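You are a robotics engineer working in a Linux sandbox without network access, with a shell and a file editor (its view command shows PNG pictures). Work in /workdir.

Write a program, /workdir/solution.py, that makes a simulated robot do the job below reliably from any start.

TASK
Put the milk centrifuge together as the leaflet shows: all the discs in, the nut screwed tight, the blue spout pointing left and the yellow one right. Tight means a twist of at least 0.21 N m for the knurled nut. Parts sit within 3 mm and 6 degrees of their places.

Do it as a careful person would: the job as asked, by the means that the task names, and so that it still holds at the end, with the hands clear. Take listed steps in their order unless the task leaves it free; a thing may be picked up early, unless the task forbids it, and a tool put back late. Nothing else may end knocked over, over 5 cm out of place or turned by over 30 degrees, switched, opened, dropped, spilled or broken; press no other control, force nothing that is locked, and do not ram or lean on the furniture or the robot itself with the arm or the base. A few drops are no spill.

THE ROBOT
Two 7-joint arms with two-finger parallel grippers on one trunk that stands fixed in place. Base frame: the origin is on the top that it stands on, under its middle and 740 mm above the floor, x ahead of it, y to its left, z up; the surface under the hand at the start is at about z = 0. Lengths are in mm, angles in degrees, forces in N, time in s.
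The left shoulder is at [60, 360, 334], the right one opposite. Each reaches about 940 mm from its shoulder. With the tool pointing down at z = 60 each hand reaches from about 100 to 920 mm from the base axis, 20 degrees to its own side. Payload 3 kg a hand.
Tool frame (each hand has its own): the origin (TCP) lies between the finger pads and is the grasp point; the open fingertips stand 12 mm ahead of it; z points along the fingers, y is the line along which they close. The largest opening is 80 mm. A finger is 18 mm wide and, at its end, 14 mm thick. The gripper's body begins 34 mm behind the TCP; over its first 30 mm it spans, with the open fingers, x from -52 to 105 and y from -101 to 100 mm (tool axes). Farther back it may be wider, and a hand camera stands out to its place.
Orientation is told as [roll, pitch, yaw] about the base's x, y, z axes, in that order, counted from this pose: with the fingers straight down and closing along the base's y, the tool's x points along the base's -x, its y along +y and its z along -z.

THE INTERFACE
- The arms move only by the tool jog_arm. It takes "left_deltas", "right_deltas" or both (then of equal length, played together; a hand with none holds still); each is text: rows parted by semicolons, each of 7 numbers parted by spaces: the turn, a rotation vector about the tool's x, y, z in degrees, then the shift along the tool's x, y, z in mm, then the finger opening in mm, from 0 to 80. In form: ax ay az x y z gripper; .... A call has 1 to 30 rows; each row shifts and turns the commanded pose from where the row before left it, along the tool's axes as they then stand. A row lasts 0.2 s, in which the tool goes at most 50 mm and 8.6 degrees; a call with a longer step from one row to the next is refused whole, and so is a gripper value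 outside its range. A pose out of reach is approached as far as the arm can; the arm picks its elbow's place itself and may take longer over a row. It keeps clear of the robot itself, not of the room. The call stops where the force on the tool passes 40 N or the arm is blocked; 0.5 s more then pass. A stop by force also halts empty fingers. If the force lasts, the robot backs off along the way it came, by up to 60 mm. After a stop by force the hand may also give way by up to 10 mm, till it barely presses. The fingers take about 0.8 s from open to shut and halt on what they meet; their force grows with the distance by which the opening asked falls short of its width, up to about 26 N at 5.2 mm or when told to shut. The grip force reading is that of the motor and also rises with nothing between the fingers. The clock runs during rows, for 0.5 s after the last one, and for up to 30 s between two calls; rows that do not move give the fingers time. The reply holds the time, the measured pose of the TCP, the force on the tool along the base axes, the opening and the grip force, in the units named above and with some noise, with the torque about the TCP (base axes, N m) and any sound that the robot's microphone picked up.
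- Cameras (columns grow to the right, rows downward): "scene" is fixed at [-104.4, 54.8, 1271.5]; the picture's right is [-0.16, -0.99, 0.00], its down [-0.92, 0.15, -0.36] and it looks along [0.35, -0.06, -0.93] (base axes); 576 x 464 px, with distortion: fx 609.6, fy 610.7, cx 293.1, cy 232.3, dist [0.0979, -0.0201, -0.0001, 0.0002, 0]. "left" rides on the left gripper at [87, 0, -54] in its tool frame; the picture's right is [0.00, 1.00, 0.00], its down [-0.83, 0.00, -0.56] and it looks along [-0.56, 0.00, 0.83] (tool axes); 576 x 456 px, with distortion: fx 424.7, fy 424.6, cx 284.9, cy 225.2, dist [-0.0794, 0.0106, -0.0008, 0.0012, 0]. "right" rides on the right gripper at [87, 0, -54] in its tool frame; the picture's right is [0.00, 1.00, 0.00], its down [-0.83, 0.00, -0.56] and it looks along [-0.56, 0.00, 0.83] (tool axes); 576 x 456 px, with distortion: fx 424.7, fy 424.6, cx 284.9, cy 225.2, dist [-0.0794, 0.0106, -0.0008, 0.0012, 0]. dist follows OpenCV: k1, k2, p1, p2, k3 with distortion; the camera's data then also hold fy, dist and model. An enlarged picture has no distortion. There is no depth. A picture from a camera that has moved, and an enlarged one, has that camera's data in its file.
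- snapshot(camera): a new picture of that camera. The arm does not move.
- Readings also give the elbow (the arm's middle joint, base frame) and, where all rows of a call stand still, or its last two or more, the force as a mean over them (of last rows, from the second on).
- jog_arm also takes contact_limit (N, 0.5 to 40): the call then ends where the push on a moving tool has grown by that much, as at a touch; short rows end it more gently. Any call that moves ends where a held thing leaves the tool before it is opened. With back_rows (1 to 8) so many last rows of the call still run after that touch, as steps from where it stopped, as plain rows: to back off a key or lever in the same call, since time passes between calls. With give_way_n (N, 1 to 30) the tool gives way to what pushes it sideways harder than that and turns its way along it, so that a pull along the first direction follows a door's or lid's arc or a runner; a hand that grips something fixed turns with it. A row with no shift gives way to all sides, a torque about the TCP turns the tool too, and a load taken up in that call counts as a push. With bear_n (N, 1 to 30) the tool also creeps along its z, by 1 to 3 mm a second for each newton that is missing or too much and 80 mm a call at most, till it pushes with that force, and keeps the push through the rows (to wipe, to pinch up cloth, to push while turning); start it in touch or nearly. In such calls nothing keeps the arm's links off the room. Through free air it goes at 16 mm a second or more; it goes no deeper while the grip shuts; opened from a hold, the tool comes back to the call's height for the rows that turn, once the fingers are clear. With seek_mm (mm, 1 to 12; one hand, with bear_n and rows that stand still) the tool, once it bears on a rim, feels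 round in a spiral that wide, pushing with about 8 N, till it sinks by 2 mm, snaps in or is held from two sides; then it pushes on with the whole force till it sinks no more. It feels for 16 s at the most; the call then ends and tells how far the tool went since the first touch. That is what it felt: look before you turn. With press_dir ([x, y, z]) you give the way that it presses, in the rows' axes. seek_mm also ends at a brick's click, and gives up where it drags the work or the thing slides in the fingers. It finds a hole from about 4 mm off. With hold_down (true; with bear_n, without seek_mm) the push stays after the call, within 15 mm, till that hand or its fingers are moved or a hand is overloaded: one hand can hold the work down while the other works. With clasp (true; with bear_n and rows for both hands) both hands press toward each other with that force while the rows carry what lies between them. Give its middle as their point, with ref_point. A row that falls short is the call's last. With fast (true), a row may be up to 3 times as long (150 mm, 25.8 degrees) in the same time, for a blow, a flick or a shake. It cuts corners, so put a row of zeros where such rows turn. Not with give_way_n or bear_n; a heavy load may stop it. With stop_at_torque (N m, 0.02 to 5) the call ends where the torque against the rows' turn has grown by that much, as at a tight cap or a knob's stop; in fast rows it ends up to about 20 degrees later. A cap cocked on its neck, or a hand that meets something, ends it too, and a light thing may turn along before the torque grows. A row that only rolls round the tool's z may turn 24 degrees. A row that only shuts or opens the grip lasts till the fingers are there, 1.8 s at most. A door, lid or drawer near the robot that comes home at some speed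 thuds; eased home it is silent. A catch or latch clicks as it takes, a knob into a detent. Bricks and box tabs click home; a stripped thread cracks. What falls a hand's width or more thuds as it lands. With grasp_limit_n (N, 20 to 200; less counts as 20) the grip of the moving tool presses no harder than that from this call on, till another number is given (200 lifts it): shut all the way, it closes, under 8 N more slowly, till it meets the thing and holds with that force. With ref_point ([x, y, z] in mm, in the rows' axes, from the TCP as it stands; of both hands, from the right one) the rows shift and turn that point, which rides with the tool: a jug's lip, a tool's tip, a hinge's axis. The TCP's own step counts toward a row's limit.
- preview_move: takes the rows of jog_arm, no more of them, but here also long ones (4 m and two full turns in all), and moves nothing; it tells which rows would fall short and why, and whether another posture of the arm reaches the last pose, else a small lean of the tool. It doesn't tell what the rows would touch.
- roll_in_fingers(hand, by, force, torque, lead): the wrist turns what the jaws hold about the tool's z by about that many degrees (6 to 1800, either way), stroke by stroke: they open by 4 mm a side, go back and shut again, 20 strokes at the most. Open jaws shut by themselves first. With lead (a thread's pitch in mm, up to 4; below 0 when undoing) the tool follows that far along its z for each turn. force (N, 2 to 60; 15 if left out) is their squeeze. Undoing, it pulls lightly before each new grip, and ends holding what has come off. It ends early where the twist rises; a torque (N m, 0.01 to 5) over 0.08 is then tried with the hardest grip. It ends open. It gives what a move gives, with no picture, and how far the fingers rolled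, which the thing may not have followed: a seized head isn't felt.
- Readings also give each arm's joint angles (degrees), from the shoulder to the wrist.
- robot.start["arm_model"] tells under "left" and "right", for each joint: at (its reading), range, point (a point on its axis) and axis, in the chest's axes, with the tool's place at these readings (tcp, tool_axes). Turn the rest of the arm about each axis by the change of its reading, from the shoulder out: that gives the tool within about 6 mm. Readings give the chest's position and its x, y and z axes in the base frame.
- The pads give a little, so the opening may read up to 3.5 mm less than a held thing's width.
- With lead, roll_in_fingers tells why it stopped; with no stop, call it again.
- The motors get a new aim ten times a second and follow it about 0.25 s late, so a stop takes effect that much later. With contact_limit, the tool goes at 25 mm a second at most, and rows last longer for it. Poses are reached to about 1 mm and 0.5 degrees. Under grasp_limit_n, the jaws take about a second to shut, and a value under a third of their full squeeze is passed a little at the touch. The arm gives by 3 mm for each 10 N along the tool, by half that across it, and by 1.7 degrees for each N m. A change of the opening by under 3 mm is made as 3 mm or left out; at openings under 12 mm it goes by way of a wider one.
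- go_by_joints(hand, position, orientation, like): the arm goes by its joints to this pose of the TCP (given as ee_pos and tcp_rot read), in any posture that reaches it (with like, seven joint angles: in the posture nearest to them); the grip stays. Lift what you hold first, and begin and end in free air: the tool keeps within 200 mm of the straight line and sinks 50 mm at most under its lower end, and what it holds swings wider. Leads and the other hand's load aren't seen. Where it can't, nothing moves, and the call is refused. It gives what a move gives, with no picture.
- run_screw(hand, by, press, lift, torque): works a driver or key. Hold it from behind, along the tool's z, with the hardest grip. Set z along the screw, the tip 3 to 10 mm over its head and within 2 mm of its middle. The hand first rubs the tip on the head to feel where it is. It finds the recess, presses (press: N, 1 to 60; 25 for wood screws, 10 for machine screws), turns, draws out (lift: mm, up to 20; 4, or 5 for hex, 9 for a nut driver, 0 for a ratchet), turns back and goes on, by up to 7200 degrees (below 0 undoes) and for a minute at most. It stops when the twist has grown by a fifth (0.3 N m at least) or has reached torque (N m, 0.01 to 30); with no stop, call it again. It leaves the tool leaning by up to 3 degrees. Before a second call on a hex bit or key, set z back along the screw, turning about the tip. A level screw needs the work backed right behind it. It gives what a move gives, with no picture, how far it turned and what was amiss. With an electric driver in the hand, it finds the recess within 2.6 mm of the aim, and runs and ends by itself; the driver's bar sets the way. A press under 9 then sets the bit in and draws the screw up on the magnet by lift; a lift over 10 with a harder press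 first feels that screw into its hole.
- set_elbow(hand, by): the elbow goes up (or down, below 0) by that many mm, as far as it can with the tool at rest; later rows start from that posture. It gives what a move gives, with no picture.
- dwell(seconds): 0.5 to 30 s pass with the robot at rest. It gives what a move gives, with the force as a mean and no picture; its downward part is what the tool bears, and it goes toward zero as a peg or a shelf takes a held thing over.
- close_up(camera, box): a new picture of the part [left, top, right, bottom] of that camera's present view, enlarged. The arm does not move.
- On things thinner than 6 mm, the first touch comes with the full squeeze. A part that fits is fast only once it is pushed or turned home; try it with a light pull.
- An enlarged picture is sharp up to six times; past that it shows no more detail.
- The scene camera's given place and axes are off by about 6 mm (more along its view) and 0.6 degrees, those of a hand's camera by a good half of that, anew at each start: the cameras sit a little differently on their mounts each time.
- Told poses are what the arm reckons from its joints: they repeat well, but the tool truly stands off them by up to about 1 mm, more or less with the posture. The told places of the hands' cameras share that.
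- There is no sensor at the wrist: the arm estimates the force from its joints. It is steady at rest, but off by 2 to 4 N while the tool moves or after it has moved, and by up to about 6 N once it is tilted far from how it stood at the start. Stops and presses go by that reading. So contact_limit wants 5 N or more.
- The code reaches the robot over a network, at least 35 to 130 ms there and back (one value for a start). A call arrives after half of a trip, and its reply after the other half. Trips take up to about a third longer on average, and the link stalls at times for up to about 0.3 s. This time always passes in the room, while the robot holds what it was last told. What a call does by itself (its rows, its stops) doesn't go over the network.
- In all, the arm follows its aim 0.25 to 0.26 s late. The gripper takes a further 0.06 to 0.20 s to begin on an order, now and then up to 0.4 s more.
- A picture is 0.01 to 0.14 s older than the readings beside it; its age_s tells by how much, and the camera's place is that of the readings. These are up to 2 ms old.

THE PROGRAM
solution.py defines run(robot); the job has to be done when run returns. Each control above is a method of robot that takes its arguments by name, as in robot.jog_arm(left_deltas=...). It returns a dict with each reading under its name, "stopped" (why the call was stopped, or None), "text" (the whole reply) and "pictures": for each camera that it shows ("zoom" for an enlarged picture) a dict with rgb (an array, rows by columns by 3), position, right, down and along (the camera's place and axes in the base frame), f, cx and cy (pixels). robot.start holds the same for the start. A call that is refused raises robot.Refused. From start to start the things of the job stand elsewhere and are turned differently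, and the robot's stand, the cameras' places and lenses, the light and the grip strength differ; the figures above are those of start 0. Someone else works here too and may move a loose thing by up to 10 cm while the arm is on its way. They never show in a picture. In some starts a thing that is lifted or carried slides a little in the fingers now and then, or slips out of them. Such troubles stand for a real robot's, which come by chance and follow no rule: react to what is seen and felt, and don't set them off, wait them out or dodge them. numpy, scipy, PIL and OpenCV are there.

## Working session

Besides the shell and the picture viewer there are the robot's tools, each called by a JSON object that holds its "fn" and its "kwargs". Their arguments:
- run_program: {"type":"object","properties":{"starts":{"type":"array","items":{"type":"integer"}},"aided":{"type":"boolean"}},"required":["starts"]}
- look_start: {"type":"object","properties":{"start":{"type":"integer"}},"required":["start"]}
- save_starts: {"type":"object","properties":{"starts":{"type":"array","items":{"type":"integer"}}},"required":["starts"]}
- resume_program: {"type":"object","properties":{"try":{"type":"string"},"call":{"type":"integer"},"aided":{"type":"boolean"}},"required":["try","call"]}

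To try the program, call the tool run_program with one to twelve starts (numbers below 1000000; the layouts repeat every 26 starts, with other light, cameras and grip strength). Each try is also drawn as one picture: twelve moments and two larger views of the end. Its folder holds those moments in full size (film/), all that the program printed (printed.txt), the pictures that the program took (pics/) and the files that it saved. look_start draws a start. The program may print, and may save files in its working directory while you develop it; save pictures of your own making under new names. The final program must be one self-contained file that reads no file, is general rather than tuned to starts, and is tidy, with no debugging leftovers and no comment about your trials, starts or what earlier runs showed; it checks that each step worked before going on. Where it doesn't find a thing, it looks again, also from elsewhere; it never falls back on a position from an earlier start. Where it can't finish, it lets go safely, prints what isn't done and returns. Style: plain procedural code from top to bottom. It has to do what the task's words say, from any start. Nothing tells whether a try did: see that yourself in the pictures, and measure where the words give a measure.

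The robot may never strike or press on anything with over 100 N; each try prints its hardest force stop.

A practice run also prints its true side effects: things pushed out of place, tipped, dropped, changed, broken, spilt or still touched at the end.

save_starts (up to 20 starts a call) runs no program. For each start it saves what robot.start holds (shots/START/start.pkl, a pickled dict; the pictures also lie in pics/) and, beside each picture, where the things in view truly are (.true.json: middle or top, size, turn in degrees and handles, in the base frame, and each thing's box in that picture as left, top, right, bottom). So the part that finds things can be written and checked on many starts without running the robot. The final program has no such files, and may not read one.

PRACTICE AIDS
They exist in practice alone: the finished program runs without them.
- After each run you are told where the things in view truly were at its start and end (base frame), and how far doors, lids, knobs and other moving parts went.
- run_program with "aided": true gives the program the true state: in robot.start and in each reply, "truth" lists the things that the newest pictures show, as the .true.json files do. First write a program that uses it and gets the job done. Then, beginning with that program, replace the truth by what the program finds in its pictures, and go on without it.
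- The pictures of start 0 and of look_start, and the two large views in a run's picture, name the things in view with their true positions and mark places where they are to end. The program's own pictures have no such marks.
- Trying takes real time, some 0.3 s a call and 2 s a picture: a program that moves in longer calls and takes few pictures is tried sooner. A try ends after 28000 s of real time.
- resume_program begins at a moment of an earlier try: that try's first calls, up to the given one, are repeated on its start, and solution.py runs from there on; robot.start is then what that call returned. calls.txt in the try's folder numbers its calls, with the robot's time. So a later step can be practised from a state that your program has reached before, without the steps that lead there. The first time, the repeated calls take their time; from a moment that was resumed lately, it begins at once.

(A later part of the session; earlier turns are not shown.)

```bash
cd /workdir; ls; wc -l src/*.py; cat build.py; cat src/a_head.py src/b_parts.py
```

```text
ba0.py
ba1.py
build.py
cal0.pkl
hard.pkl
kin.py
lab.py
look1.py
look2.py
mini.py
mont.py
off.py
pics
prof.py
refine.py
runs
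shots
show.py
solution.py
src
start0
t1.py
t10.py
t11.py
t12.py
t13.py
t14.py
t2.py
t3.py
t4.py
t5.py
t6.py
t7.py
t8.py
t9.py
t_survey.py
tl.py
v
x_oracle.py
   86 src/a_head.py
  135 src/b_parts.py
  210 src/c_arm.py
  153 src/d_vision.py
  150 src/e_survey.py
  180 src/f_motion.py
  127 src/g_task.py
  257 src/h_pick.py
  125 src/i_place.py
   84 src/z_dev.py
 1507 total
"""build.py [stop_after] [run call]: writes the development solution.py"""
import sys,pickle,glob
s=''.join(open(f).read() for f in sorted(glob.glob('src/*.py')))
a=sys.argv[1:]
s+='\n\nSTOP_AFTER = %d\n'%(int(a[0]) if a else 99)
if len(a)>1:
    st=pickle.load(open(glob.glob(f'runs/{a[1]}*/log.pkl')[0],'rb'))['states']
    s+='RESUME = (%d, %r)\n'%(int(a[2]),st[int(a[2])])
else: s+='RESUME = None\n'
open('solution.py','w').write(s)
"""Puts the milk centrifuge together.

The hand cameras are calibrated on the bolted-down machine, the table is surveyed, and then each
part in turn is measured from close by, picked up, measured again in the fingers, lowered onto
the machine by touch and checked where it sits. Lengths are in mm, angles in degrees.
"""
from contextlib import suppress
from types import SimpleNamespace as Record

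import cv2
import numpy as np
from scipy.optimize import least_squares
from scipy.spatial.transform import Rotation

HANDS = ('left', 'right')
OTHER = {'left': 'right', 'right': 'left'}
X, Y, Z = np.eye(3)

# What the program knows at the moment; run() fills it.
now = Record()


# ---------------------------------------------------------------- geometry

def turn(axis, degrees):
    """Rotation matrices about a base axis (0, 1 or 2)."""
    a = np.radians(np.asarray(degrees, float))
    i, j = (axis + 1) % 3, (axis + 2) % 3
    R = np.zeros(a.shape + (3, 3))
    R[..., axis, axis] = 1
    R[..., i, i] = R[..., j, j] = np.cos(a)
    R[..., j, i] = np.sin(a)
    R[..., i, j] = -np.sin(a)
    return R


def spin(vector):
    return Rotation.from_rotvec(vector, degrees=True).as_matrix()


def spin_of(R):
    return Rotation.from_matrix(R).as_rotvec(degrees=True)


def pose(place, R=np.eye(3)):
    T = np.eye(4)
    T[:3, :3], T[:3, 3] = R, place
    return T


def apply(T, points):
    return np.asarray(points, float) @ T[:3, :3].T + T[:3, 3]


def raised(T, height):
    return pose(T[:3, 3] + height * Z, T[:3, :3])


def heading(degrees):
    return turn(2, degrees)[..., 0]


def yaw_of(T):
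    return np.degrees(np.arctan2(T[1, 0], T[0, 0]))


def tilt_of(T):
    return np.degrees(np.arccos(min(T[2, 2], 1.0)))


def wrap(degrees, period=360):
    return (degrees + period / 2) % period - period / 2


def length(v):
    return np.linalg.norm(v, axis=-1)


def unit(v):
    return v / (length(v)[..., None] + 1e-12)


def apart(A, B):
    """The level distance between two poses."""
    return length(A[:2, 3] - B[:2, 3])



# ---------------------------------------------------------------- the parts

CORNERS = np.array([(x, y, z) for x in (-1, 1) for y in (-1, 1) for z in (-1, 1)], float)
BAR_EDGES = [(a, b) for a in range(8) for b in range(a) if length(CORNERS[a] - CORNERS[b]) == 2]


def bar(middle, slope, half, taper=0.0):
    """A spout, handle or sheet that runs along x: its pose, its half sizes and its corners."""
    T, corners = pose(middle, turn(1, slope)), CORNERS * half
    corners[:, 1] -= taper * CORNERS[:, 0] * CORNERS[:, 1]
    return Record(pose=T, half=np.array(half), taper=taper, corners=apply(T, corners))


def shape(colour, patch, profile, bars=()):
    """A turned part, from its section as (radius, height) corners.

    Its colour shows from above on the patch, a circle (radius, height).
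    """
    profile = np.array(profile, float)
    radius, height = profile.max(0)
    solid = np.zeros((int(height * 4) + 4, int(radius * 4) + 4), np.uint8)
    cv2.fillPoly(solid, [np.round(profile * 4 + (0, 1)).astype(np.int32)], 1)
    return Record(colour=colour, patch=patch, profile=profile, bars=bars, radius=radius, height=height,
                  solid=cv2.erode(solid, np.ones((3, 3))) > 0)


PARTS = {
    'machine': shape('green', (25, 72), [
        (0, 0), (52, 0), (52, 66), (44.4, 72), (44.4, 76.8), (41, 78.6), (41, 72), (10, 72), (10, 81.6),
        (5, 81.6), (5, 156), (3.2, 158), (0, 158)]),
    'base': shape('grey', (20, 10), [
        (5.4, 0), (36, 0), (36, 6), (29.5, 6), (29.5, 8.6), (28, 10), (9.5, 10), (9.5, 54), (7.5, 56),
        (5.4, 56)]),
    'ring': shape('red', (32.7, 8), [(30, 1), (35.5, 1), (35.5, 7.3), (30.2, 7.3)]),
    'cone': shape('black', (21, 9), [
        (10, 0), (28, 0), (28, 1.6), (17, 12.8), (13.2, 12.8), (13.2, 46), (11.6, 47.5), (10, 47.5)]),
    'disc': shape('grey', (20, 11), [(29, 0), (29, 2.4), (18, 13.4), (13.6, 13.4), (13.6, 11), (17, 11)]),
    'brass disc': shape('gold', (23, 9), [
        (29, 0), (29, 2.6), (18, 13.6), (18, 22), (13.6, 22), (13.6, 11), (17, 11)]),
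    'hood': shape('grey', (14, 52), [
        (5.4, 40), (36, 0), (36, 30), (22, 42), (22, 51), (20.8, 52), (5.4, 52)]),
    'nut': shape('gold', (10, 13), [(5.4, 0), (15.5, 0), (15.5, 12), (13.8, 13), (5.4, 13)]),
    'blue spout': shape('blue', (47, 52), [(45.4, -1), (48.6, -1), (48.6, 50.5), (46.4, 50.7), (45.4, 49.2)],
                        [bar((75, 0, 23.5), 6, (28, 10.9, 6.8), 1.4)]),
    'yellow spout': shape('gold', (47, 38), [
        (41.4, -1), (44.5, -1), (44.5, 4.6), (48.6, 4.6), (48.6, 36.5), (46.4, 36.7), (45.4, 35.2), (45.4, 8), (41.4, 8)],
                          [bar((75, 0, 23.5), 6, (28, 10.9, 6.8), 1.4)]),
    'chamber': shape('grey', (22, 18), [
        (0, -1), (44.5, -1), (44.5, 4.6), (48.6, 4.6), (48.6, 40.5), (46.4, 40.7), (45.4, 39.2), (45.4, 17), (3, 17), (3, 31),
        (0, 31)]),
    'float': shape('red', (15, 16), [(4, -1), (25, -1), (25, 13.2), (23, 15.2), (4.5, 15.2)]),
    'tank': shape('grey', (28, 11), [
        (8, 0), (44.5, 0), (44.5, 5), (48.2, 5), (48.2, 10), (68.5, 34), (75, 72), (71.4, 72), (65.5, 34),
        (45, 10.6), (11, 10.6), (11, 24), (8.6, 24)]),
    'tap': shape('black', (3, 82), [
        (0, 0), (6.6, 0), (6.6, 12.5), (10, 12.5), (10, 16.4), (3.9, 16.4), (3.9, 69), (0, 69)],
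                 [bar((0, 0, 75.1), 0, (21, 6.3, 5.9))]),
    'leaflet': shape('grey', (0, 0), [(0, 0), (0, 1)],
                     [bar((69.5, 0, 133.5), -62.5, (150.5, 210, 0.1))]),
}
ORDER = ['base', 'ring', 'cone'] + ['disc'] * 7 + [
    'brass disc', 'hood', 'nut', 'blue spout', 'yellow spout', 'chamber', 'float', 'tank', 'tap']
ON_PEG = 18.3

# How a part is held: the TCP's height over its foot and distance from its axis, the lean of the
# wall there, the width between the pads, and the opening with which the fingers come to it.
# Then, on the machine: the height of its foot, and the height where its foot meets the guide.
FIELDS = ('height', 'out', 'lean', 'width', 'opening', 'seat', 'entry')
HANDLING = {name: Record(**dict(zip(FIELDS, values))) for name, *values in [
    ('base', 47, 0, 0, 19, 40, 82, 158),
    ('ring', 16.5, 32.75, 0, 5.5, 22, 87.6, 92),
    ('cone', 38, 0, 0, 26.4, 46, 92, 138),
    ('disc', 10.5, 0, 0, 58, 70, 95.2, 139.5),
    ('brass disc', 26.5, 0, 0, 36, 54, 119.5, 139.5),
    ('hood', 55, 0, 0, 44, 62, 96, 118),
    ('nut', 14, 0, 0, 32, 48, 148, 158),
    ('blue spout', 54, 46.9, 0, 3.4, 20, 72, 79),
    ('yellow spout', 35, 46.9, 0, 3.4, 20, 118, 124),
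    ('chamber', 39, 46.9, 0, 3.4, 20, 150, 156),
    ('float', 19, 0, 0, 50, 66, 168, 182),
    ('tank', 68, 73, 10, 2.6, 20, 186, 192),
    ('tap', 79, 0, 0, 13, 34, 198, 210)]}


def inside(part, points):
    """Which points, given in the part's own frame, lie within it."""
    rows, columns = part.solid.shape
    row = np.clip(points[..., 2] * 4 + 1.5, 0, rows - 1).astype(int)
    column = np.minimum(np.hypot(points[..., 0], points[..., 1]) * 4 + 0.5, columns - 1).astype(int)
    within = part.solid[row, column]
    for piece in part.bars:
        local = apply(np.linalg.inv(piece.pose), points)
        narrowing = piece.taper * local[..., :1] / piece.half[0] * Y
        within |= np.all(np.abs(local) + narrowing < piece.half - 0.3, -1)
    return within


def hidden(part, points, eye):
    """Which points the part hides from the eye; all in the part's own frame."""
    middle, size = part.height / 2 * Z, np.hypot(part.radius, part.height / 2)
    size = max([size] + [length(piece.corners - middle).max() for piece in part.bars])
    rays = unit(eye - points)
    first = np.maximum(((middle - points) * rays).sum(-1) - size, 0.8)
    steps = first[:, None] + np.arange(0, 2 * size, 1.3)
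    return inside(part, points[:, None] + steps[..., None] * rays[:, None]).any(1)


def outline(part, eye):
    """Points on the edges that the eye sees of a part, and the edges' directions there."""
    points, directions, lines = [], [], []
    for (r, z), (r2, z2) in zip(part.profile, np.roll(part.profile, -1, 0)):
        if r > 0:
            angles = np.linspace(0, 360, int(np.clip(2.2 * r, 16, 72)), endpoint=False)
            points.append(r * heading(angles) + z * Z)
            directions.append(heading(angles + 90))
        if z2 > z + 5 and r > 0:
            cosine = (r + (r - r2) / (z2 - z) * (z - eye[2])) / (length(eye[:2]) + 1e-6)
            for side in (-1, 1) if abs(cosine) < 1 else ():
                out = heading(np.degrees(np.arctan2(eye[1], eye[0]) + side * np.arccos(cosine)))
                lines.append((r * out + z * Z, r2 * out + z2 * Z))
    lines += [(piece.corners[a], piece.corners[b]) for piece in part.bars for a, b in BAR_EDGES]
    for a, b in lines:
        count = int(np.clip(length(b - a) / 3, 2, 24))
        points.append(a + (b - a) * ((np.arange(count) + 0.5) / count)[:, None])
        directions.append(np.tile(unit(b - a), (count, 1)))
    points, directions = np.vstack(points), np.vstack(directions)
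    seen = ~hidden(part, points, eye)
    if part is PARTS['tap']:
        # Black all over, it shows nothing but its contour.
        rays = unit(points - eye)
        aside = unit(np.cross(rays, directions))
        seen &= ~(hidden(part, points + 100 * rays + 2 * aside, eye) & hidden(part, points + 100 * rays - 2 * aside, eye))
    return points[seen], directions[seen]
```

```bash
cd /workdir; cat src/c_arm.py src/d_vision.py
```

```text
# ---------------------------------------------------------------- the arms

DOWN = np.diag([-1.0, 1.0, -1.0])
MIRROR = {'right': np.eye(3), 'left': np.diag([1.0, -1.0, 1.0])}
SHOULDER = np.array([60.0, -360.0, 334.0])
UPPER_ARM, FOREARM, WRIST = np.array([[82.5, 0, 316], [-82.5, 0, 384], [-88, 0, 207]])
RESTING = np.array([-15.0, -28, 0, 105, 0, 103, -15])
FINGER_AHEAD = 12.0

# Balls (link, x, y, z, radius) that cover an arm; link 6 is the tool.
BALLS = np.array(
    [(1, 0, y, 0, 58) for y in (-70, 0, 70)]
    + [(0, 0, y, -70, 56) for y in (-35, 35)]
    + [(2, x, 0, z, 62) for x, z in ((0, 90), (0, 170), (30, 240))]
    + [(3, 0, y, 0, 60) for y in (-55, 55)]
    + [(4, 0, 0, z, 58) for z in (-290, -220)]
    + [(4, 0, y, z, 40) for y in (-80, 80) for z in (-140, -70)]
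    + [(4, 0, y, 0, 52) for y in (-75, 0, 75)]
    + [(6, 0, 0, z, 47) for z in (-245, -200, -160, -125)]
    + [(6, 0, y, -120, 26) for y in (-72, 72)]
    + [(6, 0, y, z, 23) for y in (-80, -48, -16, 16, 48, 80) for z in (-55, -85)]
    + [(6, -34, y, z, 18) for y in (-12, 12) for z in (-55, -80)]
    + [(6, 88, y, -56, 19) for y in (-6, 6)] + [(6, 52, 0, -78, 14)], float)
NEAR_BALLS, FAR_BALLS = slice(0, 8), slice(12, None)
HAND_BALLS = slice(19, None)
# Posts (x, y, radius, top) of which the robot keeps clear: its two feet and its mast.
ROBOT_POSTS = np.array([(x, y, r, top) for y in (-360, 360)
                        for x, r, top in ((60, 88, 250), (60, 104, 160), (-20, 110, 140))]
                       + [(-45, 0, 60, 1300), (0, 0, 75, 120)], float)


def pointing(yaw, pitch=0.0):
    """The tool's axes with the fingers down; a pitch swings them toward the camera's side."""
    return turn(2, yaw) @ turn(1, pitch) @ DOWN


def links(hand, q):
    """The origins and axes of the seven links for joint angles q (..., 7)."""
    q = np.asarray(q, float)
    R = [turn(2, q[..., 0])]
    for k in range(1, 7):
        R.append(R[-1] @ turn(1 if k % 2 else 2, q[..., k]))
    shoulder = np.broadcast_to(SHOULDER, q.shape[:-1] + (3,))
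    elbow = shoulder + R[2] @ UPPER_ARM
    wrist = elbow + R[3] @ FOREARM
    origins = [shoulder, shoulder, shoulder, elbow, wrist, wrist, wrist + R[5] @ WRIST]
    M = MIRROR[hand]
    return np.stack(origins, -2) @ M, M @ np.stack(R, -3) @ M


def tool_at(hand, q):
    origins, axes = links(hand, q)
    return pose(origins[6], axes[6])


def postures(hand, T, last=np.arange(-204.0, 116, 5)):
    """All joint angles that put the tool at T, for the given angles of the last joint."""
    M = MIRROR[hand]
    R6 = M @ T[:3, :3] @ M @ turn(2, -last)
    reach = M @ T[:3, 3] - R6 @ WRIST - SHOULDER
    a, b = length(UPPER_ARM), length(FOREARM)
    bend = np.arctan2(UPPER_ARM[0], UPPER_ARM[2]) - np.arctan2(FOREARM[0], FOREARM[2])
    found = []
    with np.errstate(invalid='ignore'):
        q4 = np.degrees(np.arccos((length(reach) ** 2 - a * a - b * b) / (2 * a * b)) + bend)
        d4, d6 = turn(1, -q4) @ UPPER_ARM + FOREARM, np.einsum('nji,nj->ni', R6, reach)
        twist = np.arcsin(-d6[:, 1] / d4[:, 0])
    for q5 in (twist, np.copysign(np.pi, twist) - twist):
        q6 = np.arctan2(d4[:, 0] * np.cos(q5), d4[:, 2]) - np.arctan2(d6[:, 0], d6[:, 2])
        q5, q6 = np.degrees(q5), wrap(np.degrees(q6) - 80) + 80
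        R3 = R6 @ turn(1, -q6) @ turn(2, -q5) @ turn(1, -q4)
        for s in (1, -1):
            shoulder = [np.arctan2(s * R3[:, 1, 2], s * R3[:, 0, 2]),
                        s * np.arccos(np.clip(R3[:, 2, 2], -1, 1)),
                        np.arctan2(s * R3[:, 2, 1], -s * R3[:, 2, 0])]
            found.append(np.column_stack([*np.degrees(shoulder), q4, q5, q6, last]))
    q = np.vstack(found)
    return q[slack(q) > 0.5]


def slack(q):
    """How far the joints are from their ends."""
    return np.minimum(q - now.limits[:, 0], now.limits[:, 1] - q).min(-1)


def arm_balls(hand, q, extra=np.zeros((0, 4))):
    """The middles and radii of the balls round an arm and round what rides on its tool."""
    table = np.vstack([BALLS, np.column_stack([np.full(len(extra), 6), extra])])
    origins, axes = links(hand, q)
    link = table[:, 0].astype(int)
    middles = origins[..., link, :] + np.einsum('...kij,kj->...ki', axes[..., link, :, :], table[:, 1:4])
    return middles, table[:, 4]


def finger_balls(opening):
    return np.array([(x, side * (opening / 2 + y), z, r) for side in (-1, 1) for x in (-4.5, 4.5)
                     for y, z, r in ((4, 7, 5), (10, 7, 5), (7, -2, 7), (12, -14, 8), (18, -26, 9))])


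def post_gaps(middles, radii, posts):
    """The least gap between any ball and any upright post (x, y, radius, top)."""
    middles, posts = middles.astype(np.float32), posts.astype(np.float32)
    side = np.hypot(middles[..., 0, None] - posts[:, 0], middles[..., 1, None] - posts[:, 1]) - posts[:, 2]
    above = middles[..., 2, None] - posts[:, 3]
    gap = np.hypot(np.maximum(side, 0), np.maximum(above, 0)) + np.minimum(np.maximum(side, above), 0)
    return (gap.min(-1) - radii).min(-1)


def ball_gaps(middles, radii, others, other_radii):
    gap = length(middles[..., :, None, :] - others[..., None, :, :]) - other_radii
    return (gap.min(-1) - radii).min(-1)


def robot_gap(hand, middles, radii, other):
    """The least gap between an arm and the rest of the robot, with the other arm's joints given."""
    far, far_radii = middles[..., FAR_BALLS, :], radii[FAR_BALLS]
    others = arm_balls(OTHER[hand], other, np.array([(0, y, -10, 26) for y in (-48, 0, 48)]))
    return np.minimum.reduce([
        ball_gaps(far, far_radii, middles[..., NEAR_BALLS, :], radii[NEAR_BALLS]) - 14,
        ball_gaps(middles[..., 5:, :], radii[5:], *others) - 14,
        post_gaps(middles[..., 6:, :], radii[6:], ROBOT_POSTS)])


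def room_gap(middles, radii, posts):
    """The least gap between balls and the walls, the leaflet and the given posts."""
    gap = post_gaps(middles, radii, posts)
    for planes in now.solids:
        outside = (middles @ planes[:, :3].T - planes[:, 3]).max(-1)
        gap = np.minimum(gap, (outside - radii).min(-1))
    return gap


def gaps(hand, q, extra, posts, other=None):
    """For each posture: its gaps to the robot, to the room and to the table top."""
    middles, radii = arm_balls(hand, q, extra)
    moving, moving_radii = middles[..., 6:, :], radii[6:]
    other = joints(OTHER[hand]) if other is None else other
    return np.stack([robot_gap(hand, middles, radii, other), room_gap(moving, moving_radii, posts),
                     (moving[..., 2] - moving_radii).min(-1)], -1)


def way(hand, goal, extra, posts):
    """Postures that lead from the present one to the goal in straight joint moves, or None.

    The way keeps a wide berth, and stays above all loose things, except near its two ends.
    """
    ends = np.array([joints(hand), goal])
    end_gaps, end_tools = gaps(hand, ends, extra, posts), links(hand, ends)[0][:, 6]

    def clear(a, b):
        q = np.linspace(a, b, int(np.abs(b - a).max() / 2.5) + 2)
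        tools = links(hand, q)[0][:, 6]
        ramps = end_gaps - (1, 3, 3) + length(tools[:, None] - end_tools)[..., None] * (0.03, 0.1, 0.25)
        need = np.minimum(ramps.min(1), (8, 30, 105))
        return all(np.all(gaps(hand, q[k::3], extra, posts) >= need[k::3]) for k in range(min(3, len(q))))

    def shortened(route):
        short = [route[0]]
        while len(route) > 1:
            far = next(k for k in range(len(route) - 1, 0, -1) if k == 1 or clear(route[0], route[k]))
            short.append(route[far])
            route = route[far:]
        return short[1:]

    def above(q, height):
        options = postures(hand, raised(tool_at(hand, q), height), q[6] + np.arange(-12.0, 13, 3))
        return options[length(options - q).argmin()] if len(options) else q

    if clear(*ends):
        return [goal]
    for height in (60, 130, 220, 320):
        top = end_tools[:, 2].min() + height
        route = [ends[0], *(above(q, max(top - p[2], 20)) for q, p in zip(ends, end_tools)), goal]
        if all(clear(a, b) for a, b in zip(route, route[1:])):
            return shortened(route)

    # Two trees of postures grow from the ends until they see each other.
    trees, parents = [[ends[0]], [goal]], [[None], [None]]
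    low = np.maximum(ends.min(0) - (40, 40, 40, 60, 60, 50, 30), now.limits[:, 0] + 4)
    high = np.minimum(ends.max(0) + (40, 40, 40, 15, 60, 50, 30), now.limits[:, 1] - 4)
    for step in range(1500):
        side = step % 2
        aim = now.dice.uniform(low, high)
        near = length(np.array(trees[side]) - aim).argmin()
        start = trees[side][near]
        new = start + (aim - start) * min(1, now.dice.uniform(15, 70) / length(aim - start))
        if not clear(start, new):
            continue
        trees[side].append(new)
        parents[side].append(near)
        match = length(np.array(trees[1 - side]) - new).argmin()
        if clear(new, trees[1 - side][match]):
            halves = [[], []]
            for s, k in ((side, len(trees[side]) - 1), (1 - side, match)):
                while k is not None:
                    halves[s].append(trees[s][k])
                    k = parents[s][k]
            return shortened(halves[0][::-1] + halves[1])
    return None


def pieces(hand, a, b):
    """Splits a joint move until the tool's path is nearly straight in each piece."""
    path = links(hand, np.linspace(a, b, 15))[0][:, 6]
    line = np.linspace(path[0], path[-1], 15)
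    if length(path - line).max() < 130 and path[:, 2].min() > line[:, 2].min() - 30:
        return [b]
    return pieces(hand, a, (a + b) / 2) + pieces(hand, (a + b) / 2, b)



# ---------------------------------------------------------------- seeing

def nudge(x):
    """The small motion of six numbers: a shift and a turn."""
    return pose(x[:3], spin(x[3:6]))


def told_pose(picture):
    axes = np.column_stack([picture['right'], picture['down'], picture['along']])
    return pose(picture['position'], Rotation.from_matrix(axes).as_matrix())


def view_of(camera, picture):
    """A picture without distortion, with its edges and with the pixels that fingers leave free."""
    lens = np.array([[picture['f'], 0, picture['cx']], [0, picture.get('fy', picture['f']), picture['cy']],
                     [0, 0, 1]], float)
    rgb = np.asarray(picture['rgb'], np.float32)
    maps = cv2.initUndistortRectifyMap(lens, np.array(picture.get('dist', np.zeros(5)), float), None, lens,
                                       rgb.shape[1::-1], cv2.CV_32FC1)
    rgb = np.maximum(cv2.remap(rgb, *maps, cv2.INTER_CUBIC, borderMode=cv2.BORDER_REPLICATE), 0)
    soft = cv2.GaussianBlur(12 * np.sqrt(rgb + 8), (0, 0), 0.8)
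    dx, dy = cv2.Sobel(soft, cv2.CV_32F, 1, 0, scale=1 / 8), cv2.Sobel(soft, cv2.CV_32F, 0, 1, scale=1 / 8)
    slopes = np.dstack([(dx * dx).sum(2), (dx * dy).sum(2), (dy * dy).sum(2)])
    grain = np.sqrt(np.percentile(slopes[..., 0] + slopes[..., 2], 35))
    free = np.pad(np.ones(np.array(rgb.shape[:2]) - 6, np.uint8), 3)
    view = Record(camera=camera, rgb=rgb, lens=lens, told=told_pose(picture), slopes=slopes,
                  faint=1.5 + 1.5 * grain, free=free)
    if camera in HANDS:
        view.tool = view.told @ np.linalg.inv(now.mounts[camera])
        to_camera = np.linalg.inv(eye_of(view)) @ view.tool
        half = now.reading[camera + '_width'] / 2
        for side in (-1, 1):
            finger = [(x, side * (half + y), z) for x in (-11.5, 11.5)
                      for y, z in ((-1.5, 14), (16, 14), (17, -4), (27, -20), (-1.5, -20))]
            hull = cv2.convexHull(np.round(pixels(view, apply(to_camera, finger))).astype(np.int32))
            cv2.fillConvexPoly(free, hull, 0)
    return view


def eye_of(view):
    """The pose of the camera that took a view."""
    return view.told @ now.corrections[view.camera]


def pixels(view, points):
    """Where points that are given in the camera's frame show in its picture."""
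    image = points @ view.lens.T
    return image[..., :2] / np.maximum(image[..., 2:], 1)


def sample(image, places):
    places = np.clip(places, -9, 9999).astype(np.float32)
    return cv2.remap(image, places.reshape(len(places), -1, 2), None, cv2.INTER_LINEAR).reshape(
        places.shape[:-1] + image.shape[2:])


def edge_strength(view, slopes, nx, ny):
    """How surely (0 to 1) there is an edge that runs across the direction (nx, ny)."""
    across = slopes[..., 0] * nx * nx + 2 * slopes[..., 1] * nx * ny + slopes[..., 2] * ny * ny
    strength = np.sqrt(np.maximum(4 * across - 3 * (slopes[..., 0] + slopes[..., 2]), 0))
    return strength ** 2 / (strength + view.faint) / (strength + view.faint / 2)


def edges_near(view, places, normals, offsets):
    """The strongest edges along each normal: their offsets in pixels and their strengths."""
    track = places[:, None] + offsets[:, None] * normals[:, None]
    sure = edge_strength(view, sample(view.slopes, track), normals[:, :1], normals[:, 1:])
    rise = cv2.GaussianBlur((sure / (1.001 - sure)).astype(np.float32), (5, 1), 1)
    before, here, after = rise[:, :-2], rise[:, 1:-1], rise[:, 2:]
    peak = (here > before) & (here >= after) & (sample(view.free, track[:, 1:-1]) > 0)
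    where = offsets[1:-1] + 0.25 * (after - before) / np.maximum(2 * here - before - after, 1e-6)
    weight = np.where(peak, here / (1 + here), 0)
    best = np.argsort(-weight, 1)[:, :8]
    return np.take_along_axis(np.where(peak, where, 0), best, 1), np.take_along_axis(weight, best, 1)


def seen_edges(view, part, T, covers):
    """The edge points of a part (posed in the camera's frame) that show, with their normals."""
    eye = np.linalg.inv(T)[:3, 3]
    points, directions = outline(part, eye)
    for cover, C in covers:
        to_cover = np.linalg.inv(C) @ eye_of(view)
        seen = ~hidden(cover, apply(to_cover @ T, points), to_cover[:3, 3])
        points, directions = points[seen], directions[seen]
    if len(points) == 0:
        return points, points[:, :2]
    places = pixels(view, apply(T, points))
    along = unit(pixels(view, apply(T, points + 0.1 * directions)) - places)
    seen = sample(view.free, places) > 0
    return points[seen], along[seen, ::-1] * (1, -1)


def match(views, part, placing, spread, covers=()):
    """Lays a part's edges over those of the views.

    placing(x, view) is the part's pose in the view's camera frame for the unknowns x, which lie
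    about as far from zero as spread says. Covers (part, pose) may hide it. Gives x and the share
    of the edges that the pictures bear out.
    """
    spread = np.array(spread, float)
    x, support = np.zeros(len(spread)), 0.0
    for share, blurs in ((1, (2.5, 1.5)), (0.25, (1.5, 1.0, 0.7)), (0.03, (0.7, 0.6))):
        sights = []
        for view in views:
            points, normals = seen_edges(view, part, placing(x, view), covers)
            if len(points) > 10:
                places = [pixels(view, apply(placing(x + step, view), points))
                          for step in np.vstack([0 * x, np.diag(spread) / 50])]
                slope = ((np.array(places[1:]) - places[0]) * normals).sum(-1).T * 50
                sights.append((view, places[0], normals, slope))
        if not sights:
            return x, 0.0
        slope = np.vstack([sight[3] for sight in sights])
        reach = np.ceil(min(2 * share * np.median(length(slope)), 60)) + 4
        offsets = np.arange(-reach, reach + 0.1, 0.5)
        where, weight = map(np.vstack, zip(*(edges_near(*sight[:3], offsets) for sight in sights)))
        rows = np.arange(len(slope))
        tries = share * now.dice.normal(size=(1500 if share > 0.1 else 20, len(x)))
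        tries[0] = 0
        for blur in blurs:
            pulls = weight[:, None] * np.exp(-0.5 * ((offsets[:, None] - where[:, None]) / blur) ** 2)
            pull, target = pulls.max(-1), np.take_along_axis(where, pulls.argmax(-1), 1)
            pull[:, [0, -1]] = 0
            for _ in range(4):
                bins = np.clip(2 * (tries @ slope.T + reach) + 0.5, 0, len(offsets) - 1).astype(int)
                supports = pull[rows, bins].mean(1)
                order = np.argsort(0.004 * length(tries + x / spread) ** 2 - supports)[:40]
                best, support, bins = tries[order[0]], supports[order[0]], bins[order]
                weighted = (150 / len(rows) * pull[rows, bins])[..., None] * slope
                tries = np.linalg.solve(
                    np.swapaxes(weighted, 1, 2) @ slope + np.eye(len(x)),
                    ((weighted * target[rows, bins][..., None]).sum(1) - x / spread)[..., None])[..., 0]
        x = x + best * spread
    return x, support


def locate(views, name, guess, spread, covers=(), axes=np.eye(3), pivot=np.zeros(3)):
    """A part's pose near the guess, and how well the views bear it out.

    The spread holds three shifts and three turns, along the axes and about the pivot, a point in
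    the part's own frame.
    """
    free = np.flatnonzero(spread)
    frame = pose(apply(guess, pivot), axes)

    def moved(x):
        return frame @ nudge(x @ np.eye(6)[free]) @ np.linalg.inv(frame) @ guess

    x, support = match(views, PARTS[name], lambda x, view: np.linalg.inv(eye_of(view)) @ moved(x),
                       np.array(spread)[free], covers)
    return moved(x), support
```

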